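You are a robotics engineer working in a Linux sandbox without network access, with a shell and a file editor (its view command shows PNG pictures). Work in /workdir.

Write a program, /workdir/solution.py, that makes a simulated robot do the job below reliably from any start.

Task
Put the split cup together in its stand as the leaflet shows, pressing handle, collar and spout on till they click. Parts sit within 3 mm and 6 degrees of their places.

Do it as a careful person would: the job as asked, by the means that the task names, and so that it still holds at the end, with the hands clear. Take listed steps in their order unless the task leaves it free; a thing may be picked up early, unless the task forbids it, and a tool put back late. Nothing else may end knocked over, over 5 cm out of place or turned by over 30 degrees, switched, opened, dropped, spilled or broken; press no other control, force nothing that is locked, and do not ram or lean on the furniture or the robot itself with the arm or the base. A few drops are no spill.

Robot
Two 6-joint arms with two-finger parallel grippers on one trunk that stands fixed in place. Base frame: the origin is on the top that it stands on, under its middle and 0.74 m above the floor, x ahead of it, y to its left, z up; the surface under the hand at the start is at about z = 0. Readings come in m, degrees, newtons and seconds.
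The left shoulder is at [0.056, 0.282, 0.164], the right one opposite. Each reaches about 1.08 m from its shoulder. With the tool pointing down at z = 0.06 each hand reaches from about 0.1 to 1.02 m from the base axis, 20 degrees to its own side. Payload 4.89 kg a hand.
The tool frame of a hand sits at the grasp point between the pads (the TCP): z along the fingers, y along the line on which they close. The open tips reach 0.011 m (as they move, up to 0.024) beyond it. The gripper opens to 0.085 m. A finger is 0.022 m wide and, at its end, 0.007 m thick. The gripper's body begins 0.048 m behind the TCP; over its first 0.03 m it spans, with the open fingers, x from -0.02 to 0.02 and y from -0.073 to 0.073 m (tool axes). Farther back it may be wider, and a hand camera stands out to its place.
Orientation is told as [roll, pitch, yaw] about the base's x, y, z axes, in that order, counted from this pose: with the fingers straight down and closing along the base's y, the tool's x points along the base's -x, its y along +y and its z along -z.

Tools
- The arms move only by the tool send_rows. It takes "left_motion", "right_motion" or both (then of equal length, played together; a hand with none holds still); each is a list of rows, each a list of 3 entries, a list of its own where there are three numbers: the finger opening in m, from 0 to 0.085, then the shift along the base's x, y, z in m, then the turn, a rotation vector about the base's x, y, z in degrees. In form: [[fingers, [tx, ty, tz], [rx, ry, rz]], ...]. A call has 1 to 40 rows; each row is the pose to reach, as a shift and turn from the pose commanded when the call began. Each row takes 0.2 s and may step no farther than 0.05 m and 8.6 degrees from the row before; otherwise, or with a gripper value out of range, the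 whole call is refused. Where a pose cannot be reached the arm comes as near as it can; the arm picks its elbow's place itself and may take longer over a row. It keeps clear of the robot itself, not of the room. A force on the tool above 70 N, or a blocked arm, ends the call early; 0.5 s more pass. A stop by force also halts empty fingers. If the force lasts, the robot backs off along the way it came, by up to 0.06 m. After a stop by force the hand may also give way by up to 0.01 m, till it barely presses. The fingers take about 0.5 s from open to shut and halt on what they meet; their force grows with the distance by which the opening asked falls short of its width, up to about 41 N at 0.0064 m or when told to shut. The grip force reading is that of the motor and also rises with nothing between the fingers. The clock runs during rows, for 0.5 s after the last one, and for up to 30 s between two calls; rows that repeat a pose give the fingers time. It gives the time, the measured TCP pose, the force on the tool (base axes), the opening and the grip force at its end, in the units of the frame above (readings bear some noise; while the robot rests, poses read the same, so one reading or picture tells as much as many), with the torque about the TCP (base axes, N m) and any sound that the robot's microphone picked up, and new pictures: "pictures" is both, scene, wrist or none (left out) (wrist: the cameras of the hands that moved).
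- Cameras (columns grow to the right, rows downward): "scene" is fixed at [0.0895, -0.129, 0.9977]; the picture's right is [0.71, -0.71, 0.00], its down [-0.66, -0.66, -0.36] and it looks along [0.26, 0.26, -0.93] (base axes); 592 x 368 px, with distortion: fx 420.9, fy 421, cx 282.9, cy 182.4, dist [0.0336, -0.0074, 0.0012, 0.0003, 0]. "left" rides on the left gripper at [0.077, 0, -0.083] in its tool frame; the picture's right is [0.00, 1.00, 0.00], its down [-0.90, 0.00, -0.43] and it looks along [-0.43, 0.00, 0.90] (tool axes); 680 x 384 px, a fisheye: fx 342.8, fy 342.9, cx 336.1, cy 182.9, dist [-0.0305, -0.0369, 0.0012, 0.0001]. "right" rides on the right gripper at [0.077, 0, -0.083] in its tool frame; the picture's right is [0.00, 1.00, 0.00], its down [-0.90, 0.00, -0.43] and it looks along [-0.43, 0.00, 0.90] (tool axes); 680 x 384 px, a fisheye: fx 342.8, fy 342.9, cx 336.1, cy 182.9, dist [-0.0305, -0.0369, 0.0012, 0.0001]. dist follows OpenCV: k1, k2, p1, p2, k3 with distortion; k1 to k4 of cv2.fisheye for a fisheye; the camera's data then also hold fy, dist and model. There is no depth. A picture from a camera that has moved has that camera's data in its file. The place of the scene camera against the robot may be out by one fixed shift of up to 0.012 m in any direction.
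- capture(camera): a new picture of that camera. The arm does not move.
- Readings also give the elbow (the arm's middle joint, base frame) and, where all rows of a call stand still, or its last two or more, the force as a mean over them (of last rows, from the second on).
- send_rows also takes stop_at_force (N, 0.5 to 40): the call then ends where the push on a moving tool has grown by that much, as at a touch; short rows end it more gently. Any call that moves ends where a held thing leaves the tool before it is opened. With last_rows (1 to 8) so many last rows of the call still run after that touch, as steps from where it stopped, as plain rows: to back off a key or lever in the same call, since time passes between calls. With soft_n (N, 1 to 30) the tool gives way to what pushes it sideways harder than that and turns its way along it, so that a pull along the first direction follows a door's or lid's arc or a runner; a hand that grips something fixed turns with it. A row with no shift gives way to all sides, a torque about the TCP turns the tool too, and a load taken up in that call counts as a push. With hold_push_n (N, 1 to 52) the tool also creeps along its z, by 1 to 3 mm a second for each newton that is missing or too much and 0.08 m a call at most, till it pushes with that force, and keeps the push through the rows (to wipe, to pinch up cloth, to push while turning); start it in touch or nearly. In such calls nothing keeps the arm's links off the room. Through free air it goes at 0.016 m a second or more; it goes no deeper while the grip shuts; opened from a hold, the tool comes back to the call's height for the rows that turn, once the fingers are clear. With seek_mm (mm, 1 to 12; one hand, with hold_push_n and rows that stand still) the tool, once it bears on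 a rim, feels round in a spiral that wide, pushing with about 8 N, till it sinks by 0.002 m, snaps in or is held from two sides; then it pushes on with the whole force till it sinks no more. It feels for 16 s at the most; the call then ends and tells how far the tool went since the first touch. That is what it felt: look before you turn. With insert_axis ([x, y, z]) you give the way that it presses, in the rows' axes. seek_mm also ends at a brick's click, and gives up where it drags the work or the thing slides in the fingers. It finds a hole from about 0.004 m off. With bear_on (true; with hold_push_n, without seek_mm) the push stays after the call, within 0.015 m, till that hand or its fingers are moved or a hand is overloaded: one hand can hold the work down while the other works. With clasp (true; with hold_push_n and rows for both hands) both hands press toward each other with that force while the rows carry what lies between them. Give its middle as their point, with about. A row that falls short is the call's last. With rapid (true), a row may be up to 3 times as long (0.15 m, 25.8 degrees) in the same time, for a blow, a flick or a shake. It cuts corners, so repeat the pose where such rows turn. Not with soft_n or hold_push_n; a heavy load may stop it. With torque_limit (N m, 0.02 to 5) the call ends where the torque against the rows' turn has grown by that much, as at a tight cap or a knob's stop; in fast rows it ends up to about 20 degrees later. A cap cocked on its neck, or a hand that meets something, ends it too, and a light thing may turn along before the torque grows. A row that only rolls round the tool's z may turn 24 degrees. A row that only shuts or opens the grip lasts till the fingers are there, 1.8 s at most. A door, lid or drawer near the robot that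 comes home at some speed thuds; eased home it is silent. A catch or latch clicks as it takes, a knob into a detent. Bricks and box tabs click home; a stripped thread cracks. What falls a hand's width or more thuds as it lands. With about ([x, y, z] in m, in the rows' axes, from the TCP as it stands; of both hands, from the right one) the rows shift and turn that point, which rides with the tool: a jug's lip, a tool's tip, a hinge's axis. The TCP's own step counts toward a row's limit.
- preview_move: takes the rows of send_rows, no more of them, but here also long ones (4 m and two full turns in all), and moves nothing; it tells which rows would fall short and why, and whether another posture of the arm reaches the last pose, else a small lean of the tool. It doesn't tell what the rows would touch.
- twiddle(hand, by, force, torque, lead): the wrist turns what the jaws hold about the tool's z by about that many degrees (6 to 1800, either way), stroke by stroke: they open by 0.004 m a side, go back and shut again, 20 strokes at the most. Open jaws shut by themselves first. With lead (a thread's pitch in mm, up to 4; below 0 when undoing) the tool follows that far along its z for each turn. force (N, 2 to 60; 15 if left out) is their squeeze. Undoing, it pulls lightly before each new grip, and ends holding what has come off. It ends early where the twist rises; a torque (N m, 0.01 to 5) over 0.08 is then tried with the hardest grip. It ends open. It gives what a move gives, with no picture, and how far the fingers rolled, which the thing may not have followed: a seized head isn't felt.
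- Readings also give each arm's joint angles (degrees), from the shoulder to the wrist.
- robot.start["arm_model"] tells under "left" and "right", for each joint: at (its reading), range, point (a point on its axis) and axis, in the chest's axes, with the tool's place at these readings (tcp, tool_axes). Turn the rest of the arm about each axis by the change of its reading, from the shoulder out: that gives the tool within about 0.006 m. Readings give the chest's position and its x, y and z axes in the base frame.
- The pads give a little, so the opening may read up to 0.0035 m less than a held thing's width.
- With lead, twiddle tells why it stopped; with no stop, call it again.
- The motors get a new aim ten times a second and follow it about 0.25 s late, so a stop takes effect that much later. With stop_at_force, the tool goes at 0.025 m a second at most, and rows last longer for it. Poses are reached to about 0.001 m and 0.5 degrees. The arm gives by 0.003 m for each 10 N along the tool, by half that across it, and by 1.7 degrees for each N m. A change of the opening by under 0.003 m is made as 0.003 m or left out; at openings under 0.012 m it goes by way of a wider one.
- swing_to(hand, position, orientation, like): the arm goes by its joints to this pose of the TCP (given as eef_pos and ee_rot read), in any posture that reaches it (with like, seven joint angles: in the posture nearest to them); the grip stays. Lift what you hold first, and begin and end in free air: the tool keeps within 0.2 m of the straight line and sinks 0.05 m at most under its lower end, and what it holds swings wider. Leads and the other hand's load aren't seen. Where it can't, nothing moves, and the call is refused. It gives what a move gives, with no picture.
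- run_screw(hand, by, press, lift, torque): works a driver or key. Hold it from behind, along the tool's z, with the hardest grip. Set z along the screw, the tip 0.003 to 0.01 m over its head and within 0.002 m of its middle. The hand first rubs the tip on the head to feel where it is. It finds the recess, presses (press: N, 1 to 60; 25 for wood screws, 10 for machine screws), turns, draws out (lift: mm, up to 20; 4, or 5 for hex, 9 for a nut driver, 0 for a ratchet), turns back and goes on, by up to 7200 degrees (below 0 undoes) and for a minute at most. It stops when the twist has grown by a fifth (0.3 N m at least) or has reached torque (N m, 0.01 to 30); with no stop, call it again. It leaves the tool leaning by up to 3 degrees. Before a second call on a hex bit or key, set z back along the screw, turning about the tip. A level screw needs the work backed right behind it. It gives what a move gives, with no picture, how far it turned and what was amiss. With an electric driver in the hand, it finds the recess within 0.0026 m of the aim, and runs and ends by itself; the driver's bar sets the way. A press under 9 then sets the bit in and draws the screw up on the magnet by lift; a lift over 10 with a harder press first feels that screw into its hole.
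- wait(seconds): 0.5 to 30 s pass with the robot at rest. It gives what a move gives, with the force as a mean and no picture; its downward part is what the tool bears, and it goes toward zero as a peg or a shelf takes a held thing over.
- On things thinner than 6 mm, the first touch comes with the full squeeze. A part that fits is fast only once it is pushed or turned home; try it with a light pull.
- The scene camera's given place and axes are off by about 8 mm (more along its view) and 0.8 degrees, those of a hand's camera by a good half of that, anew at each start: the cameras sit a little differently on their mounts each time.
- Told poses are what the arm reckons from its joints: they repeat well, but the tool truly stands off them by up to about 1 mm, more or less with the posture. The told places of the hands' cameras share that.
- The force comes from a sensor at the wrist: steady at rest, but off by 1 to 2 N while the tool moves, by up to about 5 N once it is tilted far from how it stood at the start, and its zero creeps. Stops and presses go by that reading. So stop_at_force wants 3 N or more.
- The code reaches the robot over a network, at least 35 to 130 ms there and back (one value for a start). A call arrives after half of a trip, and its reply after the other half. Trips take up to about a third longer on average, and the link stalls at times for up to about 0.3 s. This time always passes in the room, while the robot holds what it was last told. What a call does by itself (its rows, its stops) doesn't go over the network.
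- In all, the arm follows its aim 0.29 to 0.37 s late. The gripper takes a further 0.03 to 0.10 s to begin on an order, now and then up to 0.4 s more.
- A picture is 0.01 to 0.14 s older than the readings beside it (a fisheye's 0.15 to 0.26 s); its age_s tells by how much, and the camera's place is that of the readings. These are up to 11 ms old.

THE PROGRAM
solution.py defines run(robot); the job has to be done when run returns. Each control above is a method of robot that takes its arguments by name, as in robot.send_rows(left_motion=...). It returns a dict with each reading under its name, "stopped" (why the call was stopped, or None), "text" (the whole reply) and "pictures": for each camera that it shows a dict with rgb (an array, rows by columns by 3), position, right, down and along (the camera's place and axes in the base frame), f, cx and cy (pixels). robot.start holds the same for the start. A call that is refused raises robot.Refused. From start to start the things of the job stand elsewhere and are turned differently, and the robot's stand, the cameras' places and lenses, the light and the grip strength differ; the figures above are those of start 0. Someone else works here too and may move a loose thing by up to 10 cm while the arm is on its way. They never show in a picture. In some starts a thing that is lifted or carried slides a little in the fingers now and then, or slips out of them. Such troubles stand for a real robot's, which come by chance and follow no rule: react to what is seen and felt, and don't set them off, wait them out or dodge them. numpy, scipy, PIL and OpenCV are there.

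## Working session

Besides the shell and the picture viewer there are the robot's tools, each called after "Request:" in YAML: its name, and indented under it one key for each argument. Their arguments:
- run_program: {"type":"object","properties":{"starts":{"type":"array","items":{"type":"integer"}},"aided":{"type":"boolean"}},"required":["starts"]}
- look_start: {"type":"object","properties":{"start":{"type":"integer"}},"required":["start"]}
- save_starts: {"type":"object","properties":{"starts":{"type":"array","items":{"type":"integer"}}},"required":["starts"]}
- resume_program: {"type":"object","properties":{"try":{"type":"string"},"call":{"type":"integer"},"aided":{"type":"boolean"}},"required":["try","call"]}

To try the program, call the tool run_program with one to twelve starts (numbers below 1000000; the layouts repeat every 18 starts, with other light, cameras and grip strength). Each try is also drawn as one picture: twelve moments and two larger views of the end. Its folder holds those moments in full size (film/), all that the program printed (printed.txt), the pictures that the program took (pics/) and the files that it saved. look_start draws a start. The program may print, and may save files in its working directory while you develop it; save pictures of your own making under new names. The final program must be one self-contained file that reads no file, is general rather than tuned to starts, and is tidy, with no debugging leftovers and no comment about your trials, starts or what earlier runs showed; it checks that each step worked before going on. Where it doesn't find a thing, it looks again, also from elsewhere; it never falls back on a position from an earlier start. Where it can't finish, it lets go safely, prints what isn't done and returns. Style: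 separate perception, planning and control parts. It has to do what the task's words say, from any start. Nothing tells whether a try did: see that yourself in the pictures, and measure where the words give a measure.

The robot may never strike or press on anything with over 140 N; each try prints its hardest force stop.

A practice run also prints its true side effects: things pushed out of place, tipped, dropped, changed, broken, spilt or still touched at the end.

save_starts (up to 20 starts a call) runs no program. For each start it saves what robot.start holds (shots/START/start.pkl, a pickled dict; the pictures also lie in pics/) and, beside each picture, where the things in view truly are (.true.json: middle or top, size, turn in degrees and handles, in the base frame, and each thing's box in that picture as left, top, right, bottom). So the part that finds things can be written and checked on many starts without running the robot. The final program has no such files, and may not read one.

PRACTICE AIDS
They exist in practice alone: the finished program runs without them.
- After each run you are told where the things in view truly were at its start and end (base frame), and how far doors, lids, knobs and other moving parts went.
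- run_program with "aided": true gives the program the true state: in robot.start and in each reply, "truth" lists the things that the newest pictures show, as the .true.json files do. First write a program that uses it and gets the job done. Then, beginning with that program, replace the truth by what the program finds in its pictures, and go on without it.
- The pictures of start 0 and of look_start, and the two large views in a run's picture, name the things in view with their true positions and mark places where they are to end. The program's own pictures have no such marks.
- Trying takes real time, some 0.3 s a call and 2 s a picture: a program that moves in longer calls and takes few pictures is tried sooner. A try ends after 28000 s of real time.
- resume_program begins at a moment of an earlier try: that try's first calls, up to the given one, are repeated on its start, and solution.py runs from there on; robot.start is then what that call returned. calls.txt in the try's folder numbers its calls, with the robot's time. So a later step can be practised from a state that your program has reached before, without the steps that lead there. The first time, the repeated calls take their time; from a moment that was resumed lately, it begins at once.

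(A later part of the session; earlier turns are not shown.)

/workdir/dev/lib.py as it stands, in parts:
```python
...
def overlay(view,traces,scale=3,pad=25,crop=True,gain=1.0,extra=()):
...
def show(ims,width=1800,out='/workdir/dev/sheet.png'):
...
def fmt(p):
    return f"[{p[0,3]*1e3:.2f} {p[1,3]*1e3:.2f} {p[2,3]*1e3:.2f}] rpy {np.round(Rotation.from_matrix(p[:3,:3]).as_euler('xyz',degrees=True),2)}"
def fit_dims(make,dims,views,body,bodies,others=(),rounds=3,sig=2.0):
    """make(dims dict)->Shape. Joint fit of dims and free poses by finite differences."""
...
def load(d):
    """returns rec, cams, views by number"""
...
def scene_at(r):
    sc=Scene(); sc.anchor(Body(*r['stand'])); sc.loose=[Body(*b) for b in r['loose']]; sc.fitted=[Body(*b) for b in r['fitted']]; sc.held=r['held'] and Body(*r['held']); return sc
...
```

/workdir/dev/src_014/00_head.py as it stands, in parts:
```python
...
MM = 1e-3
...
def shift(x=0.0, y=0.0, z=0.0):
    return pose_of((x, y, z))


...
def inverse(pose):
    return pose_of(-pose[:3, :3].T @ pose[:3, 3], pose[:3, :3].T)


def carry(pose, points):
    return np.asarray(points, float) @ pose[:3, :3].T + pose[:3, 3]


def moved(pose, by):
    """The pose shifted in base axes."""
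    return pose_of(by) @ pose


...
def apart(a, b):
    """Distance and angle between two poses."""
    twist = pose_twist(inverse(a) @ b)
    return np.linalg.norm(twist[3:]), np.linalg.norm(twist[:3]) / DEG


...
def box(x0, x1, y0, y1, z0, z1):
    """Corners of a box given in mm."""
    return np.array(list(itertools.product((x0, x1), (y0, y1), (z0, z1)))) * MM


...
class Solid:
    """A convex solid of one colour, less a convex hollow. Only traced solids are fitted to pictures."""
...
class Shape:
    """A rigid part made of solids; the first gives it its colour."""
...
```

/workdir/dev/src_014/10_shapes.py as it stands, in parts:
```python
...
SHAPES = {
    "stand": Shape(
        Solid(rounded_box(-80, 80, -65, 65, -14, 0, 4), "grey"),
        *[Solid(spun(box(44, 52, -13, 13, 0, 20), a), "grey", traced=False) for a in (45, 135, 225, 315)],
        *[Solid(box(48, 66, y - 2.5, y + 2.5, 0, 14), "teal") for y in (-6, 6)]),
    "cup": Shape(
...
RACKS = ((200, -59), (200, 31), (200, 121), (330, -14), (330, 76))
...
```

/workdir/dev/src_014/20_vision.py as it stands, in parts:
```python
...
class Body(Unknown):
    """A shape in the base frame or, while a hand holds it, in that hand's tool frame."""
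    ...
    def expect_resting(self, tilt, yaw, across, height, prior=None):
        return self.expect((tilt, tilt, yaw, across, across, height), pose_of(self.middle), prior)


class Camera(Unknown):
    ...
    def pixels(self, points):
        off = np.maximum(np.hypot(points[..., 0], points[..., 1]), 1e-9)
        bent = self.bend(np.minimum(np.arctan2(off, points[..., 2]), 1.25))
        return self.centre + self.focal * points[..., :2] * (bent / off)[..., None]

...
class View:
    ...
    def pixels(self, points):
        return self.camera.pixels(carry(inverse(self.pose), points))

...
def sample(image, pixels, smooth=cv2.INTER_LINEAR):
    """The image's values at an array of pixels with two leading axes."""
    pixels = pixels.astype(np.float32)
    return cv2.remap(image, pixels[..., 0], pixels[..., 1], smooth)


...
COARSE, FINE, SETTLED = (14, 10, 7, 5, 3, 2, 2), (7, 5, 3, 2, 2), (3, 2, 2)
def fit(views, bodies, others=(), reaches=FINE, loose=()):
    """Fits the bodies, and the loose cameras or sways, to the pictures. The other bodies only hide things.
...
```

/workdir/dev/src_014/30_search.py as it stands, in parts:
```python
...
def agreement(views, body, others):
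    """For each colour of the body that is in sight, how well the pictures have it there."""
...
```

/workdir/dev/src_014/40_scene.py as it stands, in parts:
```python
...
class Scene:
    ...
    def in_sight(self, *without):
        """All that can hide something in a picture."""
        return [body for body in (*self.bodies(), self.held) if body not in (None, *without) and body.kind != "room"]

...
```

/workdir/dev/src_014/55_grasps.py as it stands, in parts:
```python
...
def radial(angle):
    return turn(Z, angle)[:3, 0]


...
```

View /workdir/dev/sheet.png

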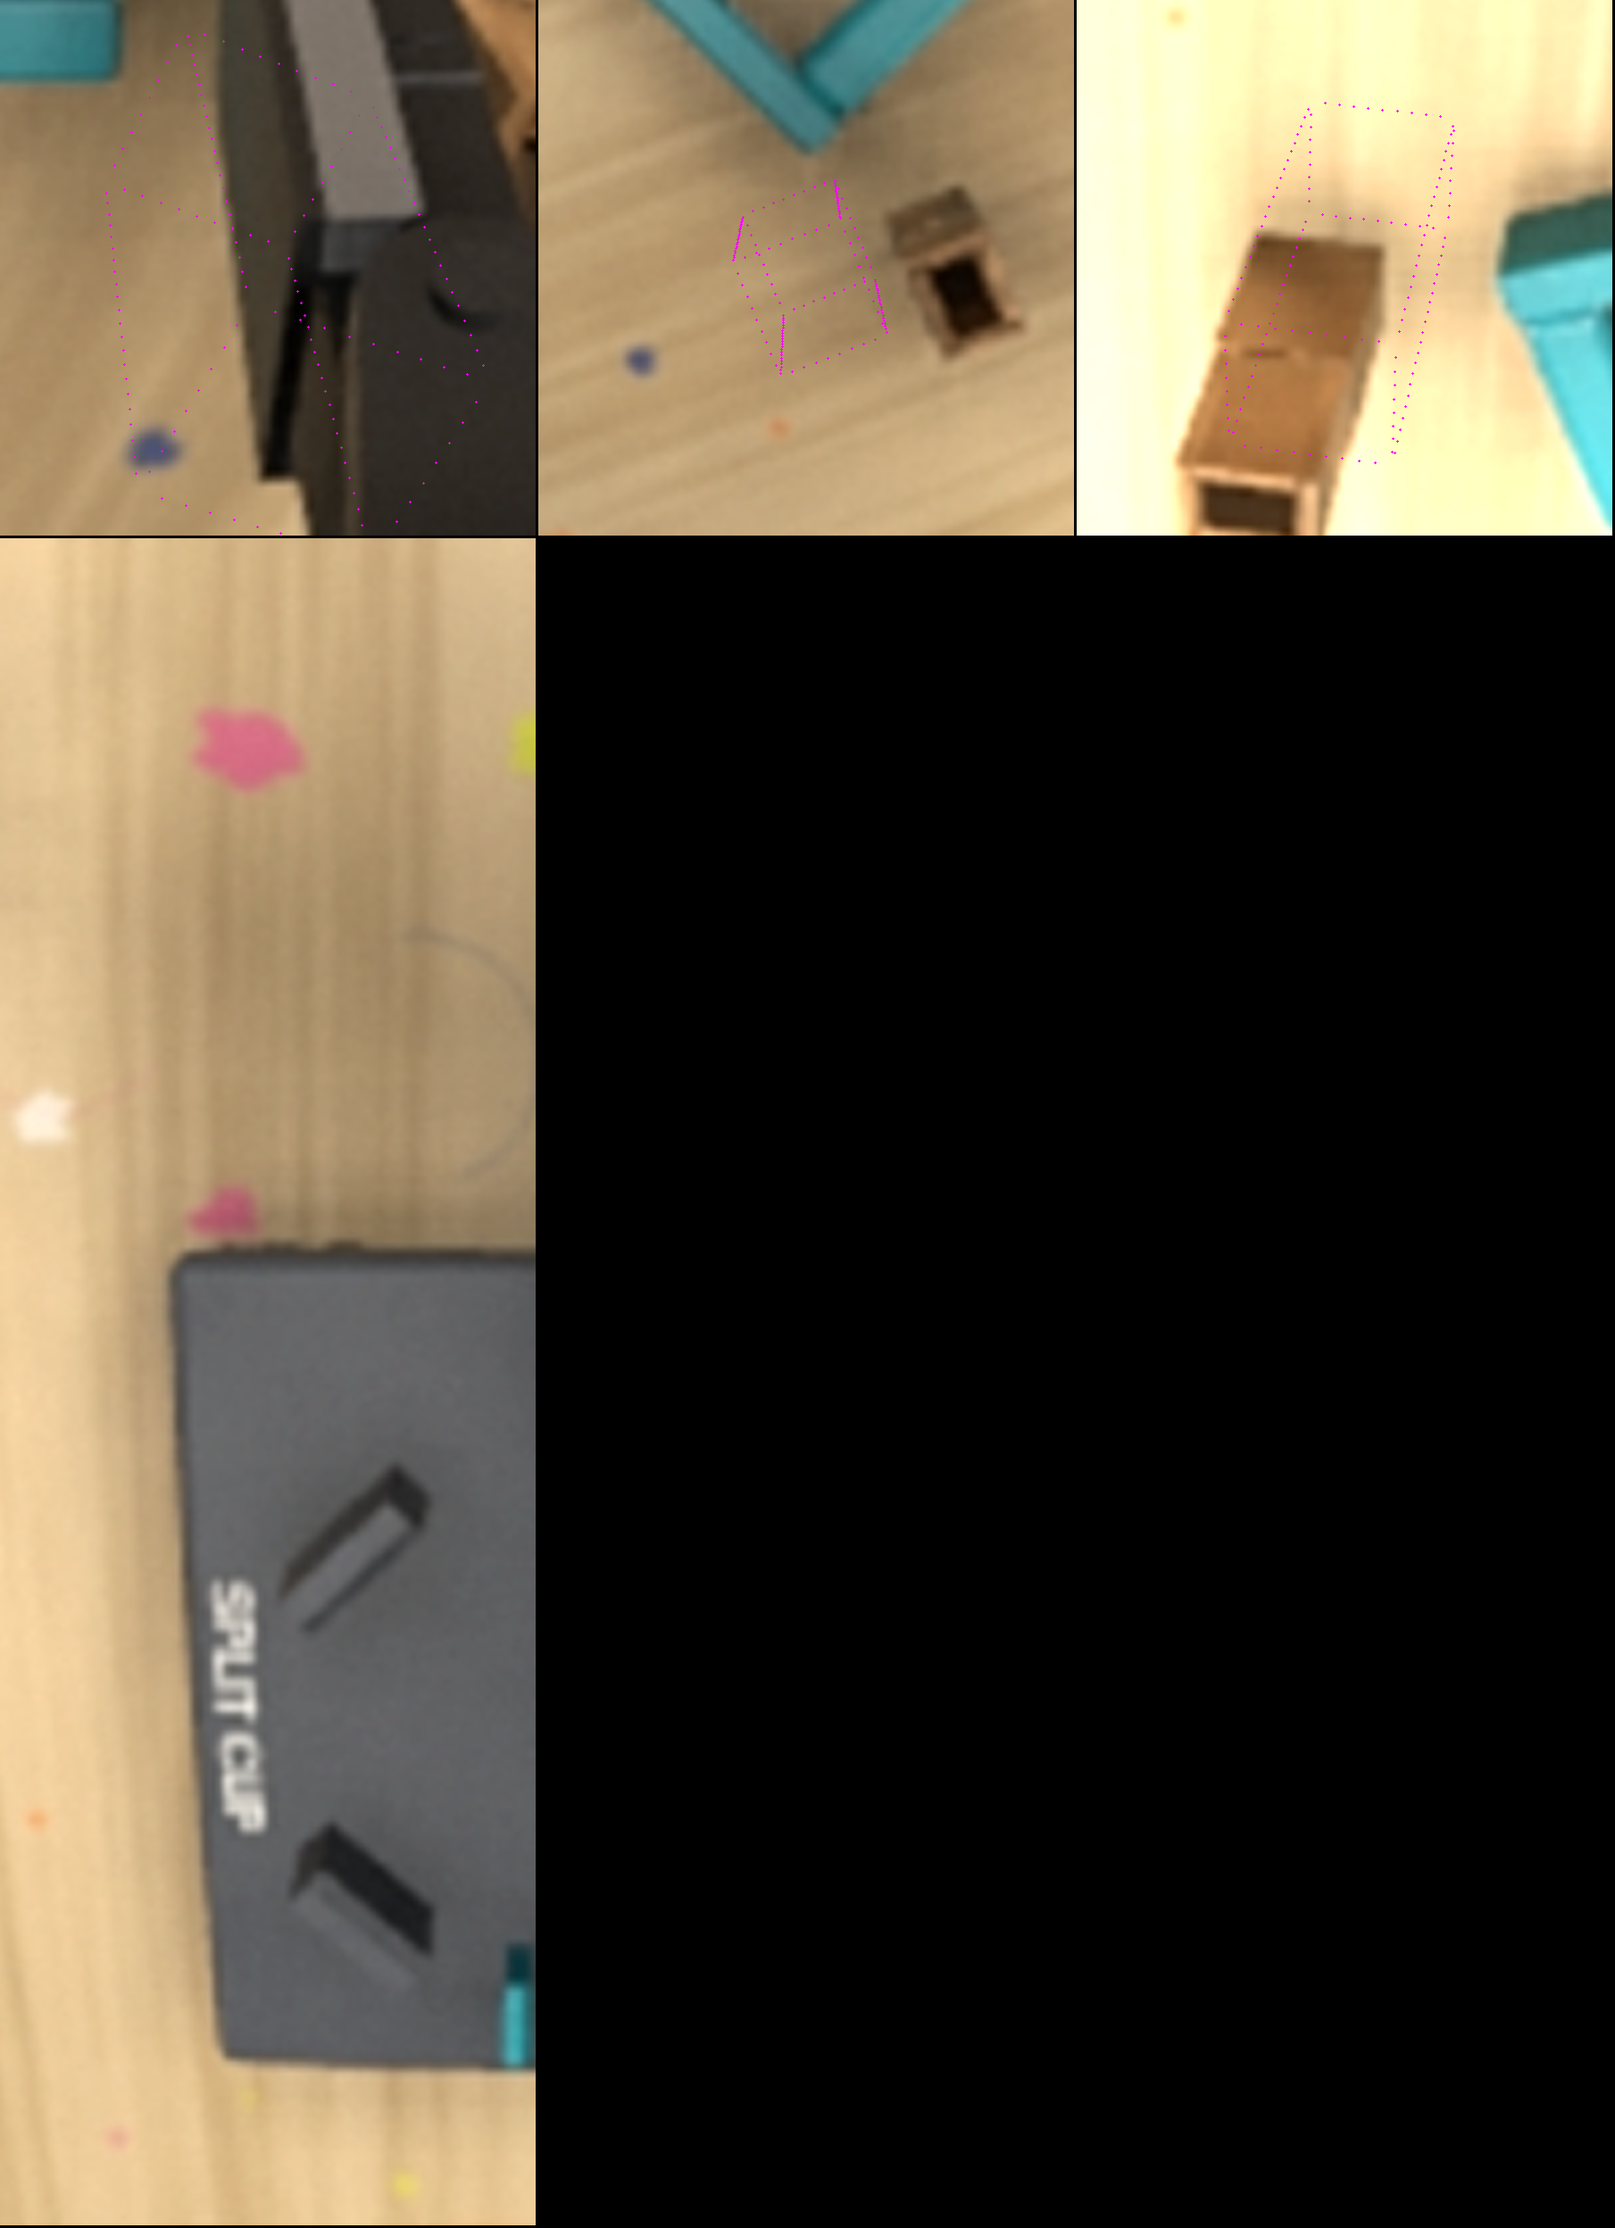

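```bash
cd /workdir && cat > dev/m.py <<'E'
exec(open('/workdir/dev/lib.py').read())
post=Shape(Solid(box(-10,10,-8,8,-14,42),'post',box(-8,8,-6,6,18,42)))
ims=[]
for s in (38,39,43,44,45,46,48,37):
    rec,cams,V=load(f'runs/014_start{s}')
    r=[r for k,r in rec if k=='plan'][0]; sc=scene_at(r)
    vs=[V[n] for n in (0,2,3,4)]
    # darkest blob at the top level near the guess
    best=None
    for x in range(-350,-290,6):
        for y in range(-85,-20,6):
            pose=sc.stand.pose@shift(x*MM,y*MM,0); top=carry(pose,[[0,0,0.041]])
            sc_=np.mean([sample(v.rgb,v.pixels(top)[None])[0,0].sum() for v in vs[:2] if sample(v.lit,v.pixels(top)[None],cv2.INTER_NEAREST)[0,0]] or [999])
            if best is None or sc_<best[0]: best=(sc_,pose)
    b=Body('post',best[1],shape=post).expect_resting(0.1,3,10,3); tr=fit(vs,[b],sc.in_sight()[:1]+sc.loose,COARSE)
    print(s,fmt(sc.stand.pose),fmt(inverse(sc.stand.pose)@b.pose),'%.2f'%b.support,b.evidence)
    ims.append(overlay(vs[0],tr,4,pad=25))
show(ims,1850)
E
python3 dev/m.py
```

```text
38 [342.80 10.17 23.44] rpy [ -0.07   0.07 -90.  ] [-344.98 -41.38 0.31] rpy [-0.    0.   -1.35] 0.49 107
39 [343.36 9.93 23.10] rpy [ -0.06   0.06 -89.99] [-345.04 -42.61 1.22] rpy [-0.    0.    0.57] 0.47 103
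43 [293.62 -40.13 22.82] rpy [ -0.05   0.04 -90.02] [-346.93 -38.96 -0.57] rpy [0.01 0.   0.69] 0.46 111
44 [343.28 59.95 23.47] rpy [ -0.07  -0.01 -90.  ] [-343.24 -38.79 2.12] rpy [ 0.01 -0.    0.38] 0.30 65
45 [343.49 9.71 23.33] rpy [ -0.06   0.04 -90.02] [-342.06 -41.65 1.48] rpy [-0.   -0.   -0.94] 0.39 85
46 [343.30 9.98 23.08] rpy [ -0.06   0.01 -89.91] [-341.18 -38.58 -0.17] rpy [ 0.   -0.    0.98] 0.64 77
48 [343.44 10.10 23.07] rpy [ -0.04   0.04 -89.97] [-346.47 -41.74 -0.46] rpy [-0.    0.   -0.74] 0.58 126
37 [343.31 60.23 23.38] rpy [ -0.04   0.   -89.96] [-344.77 -37.99 0.99] rpy [ 0.   -0.    0.38] 0.48 104
```

View /workdir/dev/sheet.png

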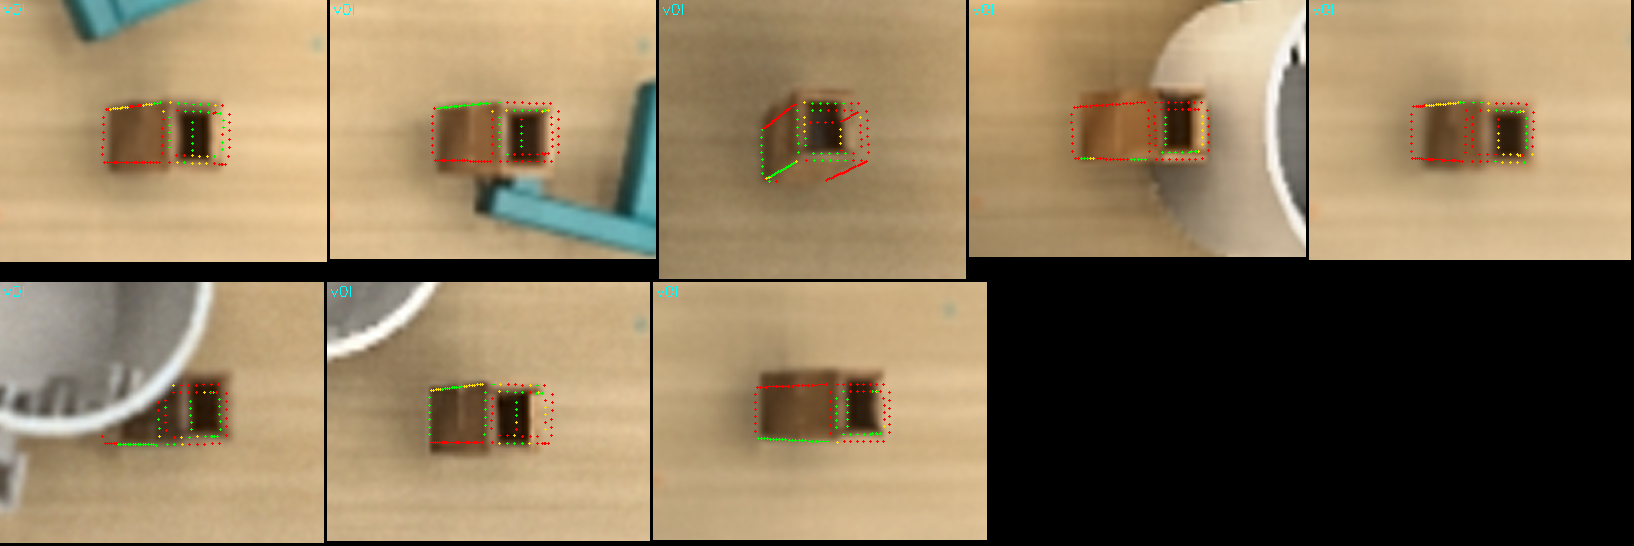

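```bash
cd /workdir && cat > dev/m.py <<'E'
exec(open('/workdir/dev/lib.py').read())
ims=[]
rec,cams,V=load('runs/014_start38')
r=[r for k,r in rec if k=='plan'][0]; sc=scene_at(r)
mk=lambda d: Shape(Solid(box(-d['a'],d['a'],-d['b'],d['b'],-14,d['h']),'post',box(2-d['a'],d['a']-2,2-d['b'],d['b']-2,d['h']-24,d['h'])))
D=dict(a=8,b=10,h=42)
vs=[V[n] for n in (0,2,4,43,44,46,47)]
b=Body('post',sc.stand.pose@shift(-0.344,-0.04,0),shape=mk(D)).expect_resting(0.05,1,5,0.1); fit(vs,[b],[],COARSE)
tr=fit_dims(mk,D,vs,b,[b],[],4,4); print(fmt(inverse(sc.stand.pose)@b.pose))
ims+=[overlay(v,tr,3,pad=20) for v in vs if any(e.view is v for e in tr)]
# whole board overlay in late views
last=max(V)
pts=carry(sc.stand.pose,np.vstack([s.hull.points for s in SHAPES['board'].solids[1:]]))
def crop(v,p,s=4,w=170):
    im=overlay(v,[],s,crop=False,gain=1.0,extra=[pts]); x,y=(v.pixels(carry(sc.stand.pose,p))*s).astype(int); return im[max(y-w,0):max(y+w,0),max(x-w,0):max(x+w,0)]
for p in [(x*MM,y*MM,0) for x,y in RACKS]:
    vs=sorted([v for v in V.values() if sample(v.lit,v.pixels(carry(sc.stand.pose,[p]))[None],cv2.INTER_NEAREST)[0,0] and v.pixels(carry(sc.stand.pose,p))[1]<230],key=lambda v:np.linalg.norm(v.eye-carry(sc.stand.pose,p)))
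    ims+=[crop(v,p) for v in (vs[0],vs[3])]
for p in ((-0.3,0.105,0.02),(0,0.14,-0.01)):
    vs=sorted([v for v in V.values() if sample(v.lit,v.pixels(carry(sc.stand.pose,[p]))[None],cv2.INTER_NEAREST)[0,0] and v.pixels(carry(sc.stand.pose,p))[1]<230],key=lambda v:np.linalg.norm(v.eye-carry(sc.stand.pose,p)))
    ims+=[crop(v,p,3,200) for v in (vs[0],vs[2],vs[4])]
show([i for i in ims if i.size],1850)
E
python3 dev/m.py
```

```text
post [302.27 354.08 23.91] rpy [ -0.07   0.07 -90.57] support 0.69
   a=7.94(0.16), b=9.89(0.13), h=40.90(0.37)
[-343.91 -40.51 -0.00] rpy [-0.    0.   -0.57]
```

View /workdir/dev/sheet.png

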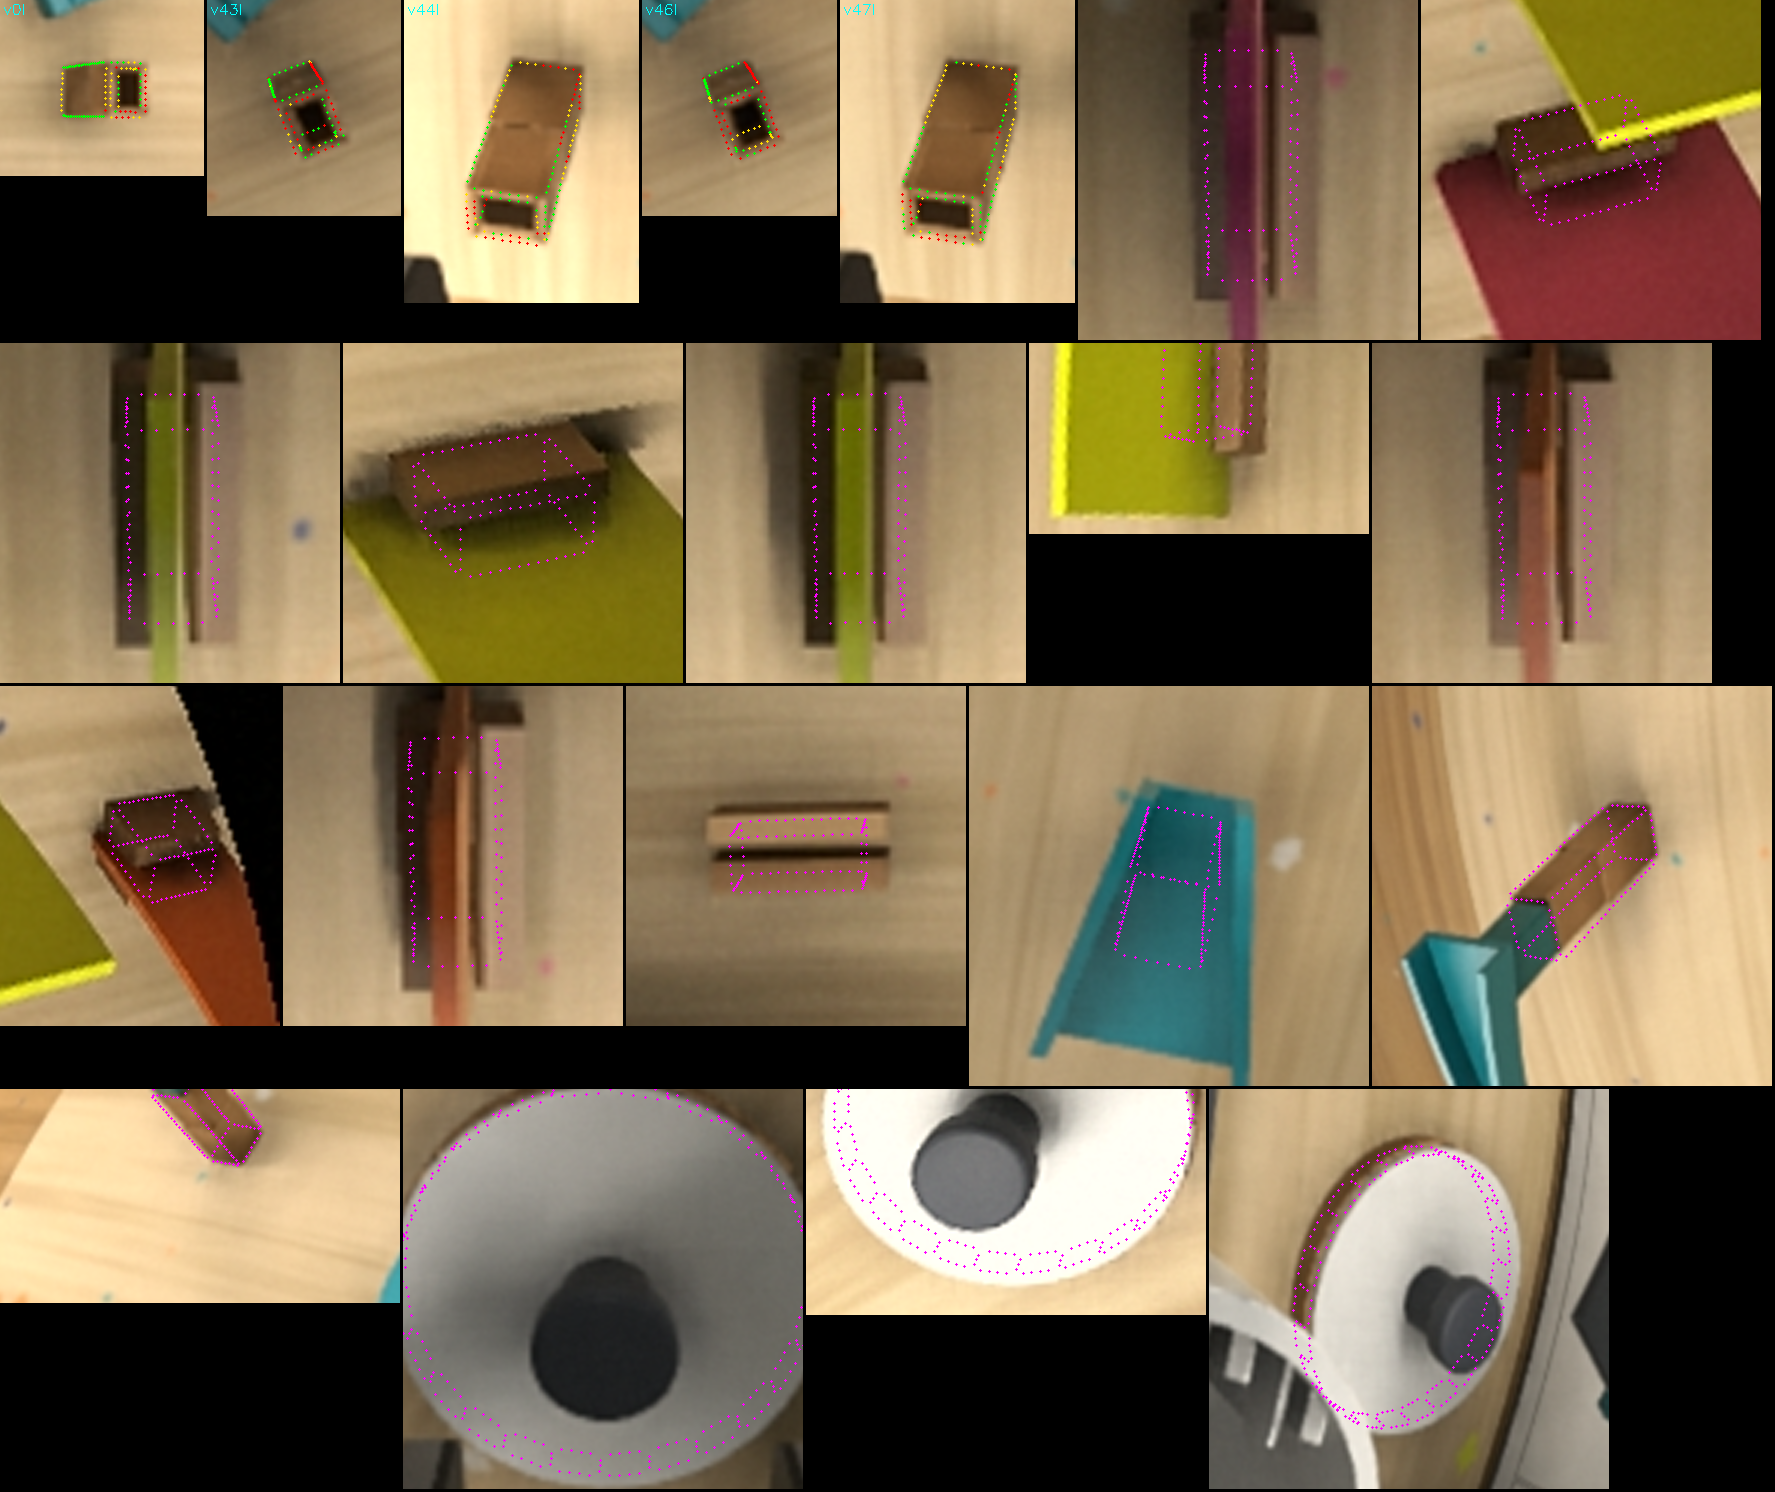

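```bash
cd /workdir && cat > dev/m.py <<'E'
exec(open('/workdir/dev/lib.py').read())
rec,cams,V=load('runs/014_start42')
r=[r for k,r in rec if k=='plan'][0]; sc=scene_at(r)
mk=lambda d: Shape(Solid(box(-d['a'],d['a'],d['s'],d['b'],-14,d['h']),'post'),Solid(box(-d['a'],d['a'],-d['b'],-d['s'],-14,d['h']),'post'))
D=dict(a=20.2,b=10.2,s=2,h=5)
for x,y in ((200,-60),(200,30)):
    vs=[V[n] for n in (28,29,62,63,66,67,70)]
    b=Body('post',sc.stand.pose@shift(x*MM,y*MM,0),shape=mk(D)).expect_resting(0.05,1,5,0.1); fit(vs,[b],[],COARSE)
    tr=fit_dims(mk,D,vs,b,[b],[],3,4); print(fmt(inverse(sc.stand.pose)@b.pose))
rng=np.random.default_rng(0); out=defaultdict(list)
for s in (37,38,39,43,44,45,46,48):
    rec,cams,V=load(f'runs/014_start{s}')
    for k,r in [x for x in rec if x[0]=='track'][:11 if s!=44 else 2]:
        sc=scene_at(r); v=V[r['args'][1][1]]; kind,pose,_=r['args'][0][1]
        c=[b for b in sc.loose if b.kind==kind]
        if not c: continue
        part=min(c,key=lambda b:apart(b.pose,pose)[0]); others=sc.in_sight(part)
        t=Body(kind,pose).expect_resting(1.5,2,2.5,1); fit([v],[t],others,FINE); ref=t.pose
        a=agreement([v],t,others).get(t.shape.colour,0); out[kind,'true'].append((round(t.support,2),round(float(a),2)))
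        for d in (6,12,25):
            off=d*MM*radial(rng.uniform(0,360)); t=Body(kind,moved(pose,off)).expect_resting(1.5,2,2.5,1); fit([v],[t],others,FINE)
            if apart(t.pose,ref)[0]>3*MM: out[kind,'false'].append((round(t.support,2),round(float(agreement([v],t,others).get(t.shape.colour,0)),2),round(apart(t.pose,ref)[0]/MM)))
for k in sorted(out): print(k,[tuple(float(x) for x in t) for t in sorted(out[k],reverse=k[1]=='false')[:6]])
E
python3 dev/m.py
```

```text
post [283.08 -139.54 23.26] rpy [ -0.1    0.02 -89.81] support 0.74
   a=22.16(0.21), b=9.70(0.14), s=1.94(0.11), h=0.65(0.21)
[199.99 -60.71 -0.01] rpy [0.   0.   0.13]
post [372.85 -137.92 23.10] rpy [ -0.1    0.02 -89.87] support 0.57
   a=20.57(0.35), b=10.07(0.12), s=2.08(0.10), h=0.68(0.28)
[198.46 29.06 -0.01] rpy [-0.   -0.    0.07]
('collar', 'false') [(0.08, 0.67, 10.0), (0.07, 0.78, 10.0), (0.05, 0.65, 10.0), (0.05, 0.35, 12.0), (0.04, 0.56, 12.0), (0.04, 0.55, 13.0)]
('collar', 'true') [(0.03, 0.17), (0.72, 0.97), (0.76, 1.0), (0.79, 0.99), (0.79, 1.0), (0.81, 0.98)]
('cup', 'false') [(0.32, 0.84, 5.0), (0.29, 0.67, 4.0), (0.25, 0.87, 25.0), (0.23, 0.75, 28.0), (0.21, 0.54, 11.0), (0.19, 0.87, 12.0)]
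('cup', 'true') [(0.58, 0.5), (0.61, 0.5), (0.64, 0.7), (0.67, 0.65), (0.69, 0.74), (0.72, 0.82)]
('handle', 'false') [(0.53, 0.86, 9.0), (0.42, 0.61, 10.0), (0.38, 0.79, 7.0), (0.35, 0.81, 12.0), (0.35, 0.63, 12.0), (0.27, 0.39, 12.0)]
('handle', 'true') [(0.0, 0.0), (0.7, 0.99), (0.71, 0.98), (0.82, 0.97), (0.83, 0.99), (0.85, 0.99)]
('lid', 'false') [(0.11, 0.86, 9.0), (0.11, 0.51, 26.0), (0.04, 0.75, 12.0), (0.02, 0.63, 25.0)]
('lid', 'true') [(0.83, 0.99), (0.83, 1.0)]
('long divider', 'false') [(0.75, 0.97, 5.0), (0.56, 0.79, 23.0), (0.09, 0.23, 25.0), (0.08, 0.29, 11.0), (0.05, 0.1, 4.0), (0.04, 0.25, 4.0)]
('long divider', 'true') [(0.8, 1.0), (0.83, 1.0), (0.92, 0.98), (0.93, 1.0), (0.94, 1.0), (0.96, 1.0)]
('medium divider', 'false') [(0.93, 1.0, 9.0), (0.86, 1.0, 10.0), (0.83, 0.78, 25.0), (0.82, 1.0, 9.0), (0.82, 1.0, 4.0), (0.79, 0.99, 5.0)]
('medium divider', 'true') [(0.75, 0.99), (0.85, 1.0), (0.86, 1.0), (0.88, 1.0), (0.96, 1.0), (0.97, 1.0)]
('short divider', 'false') [(0.95, 1.0, 4.0), (0.91, 0.93, 10.0), (0.84, 0.99, 12.0), (0.79, 0.96, 4.0), (0.55, 0.96, 11.0), (0.52, 0.58, 5.0)]
('short divider', 'true') [(0.38, 0.95), (0.39, 0.97), (0.5, 0.95), (0.63, 0.93), (0.65, 0.86), (0.65, 0.97)]
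('spout', 'false') [(0.26, 0.85, 4.0), (0.22, 0.84, 14.0), (0.18, 0.82, 6.0), (0.16, 0.91, 6.0), (0.15, 0.93, 5.0), (0.13, 0.35, 26.0)]
('spout', 'true') [(0.82, 1.0), (0.93, 1.0), (0.94, 1.0), (0.95, 1.0)]
```

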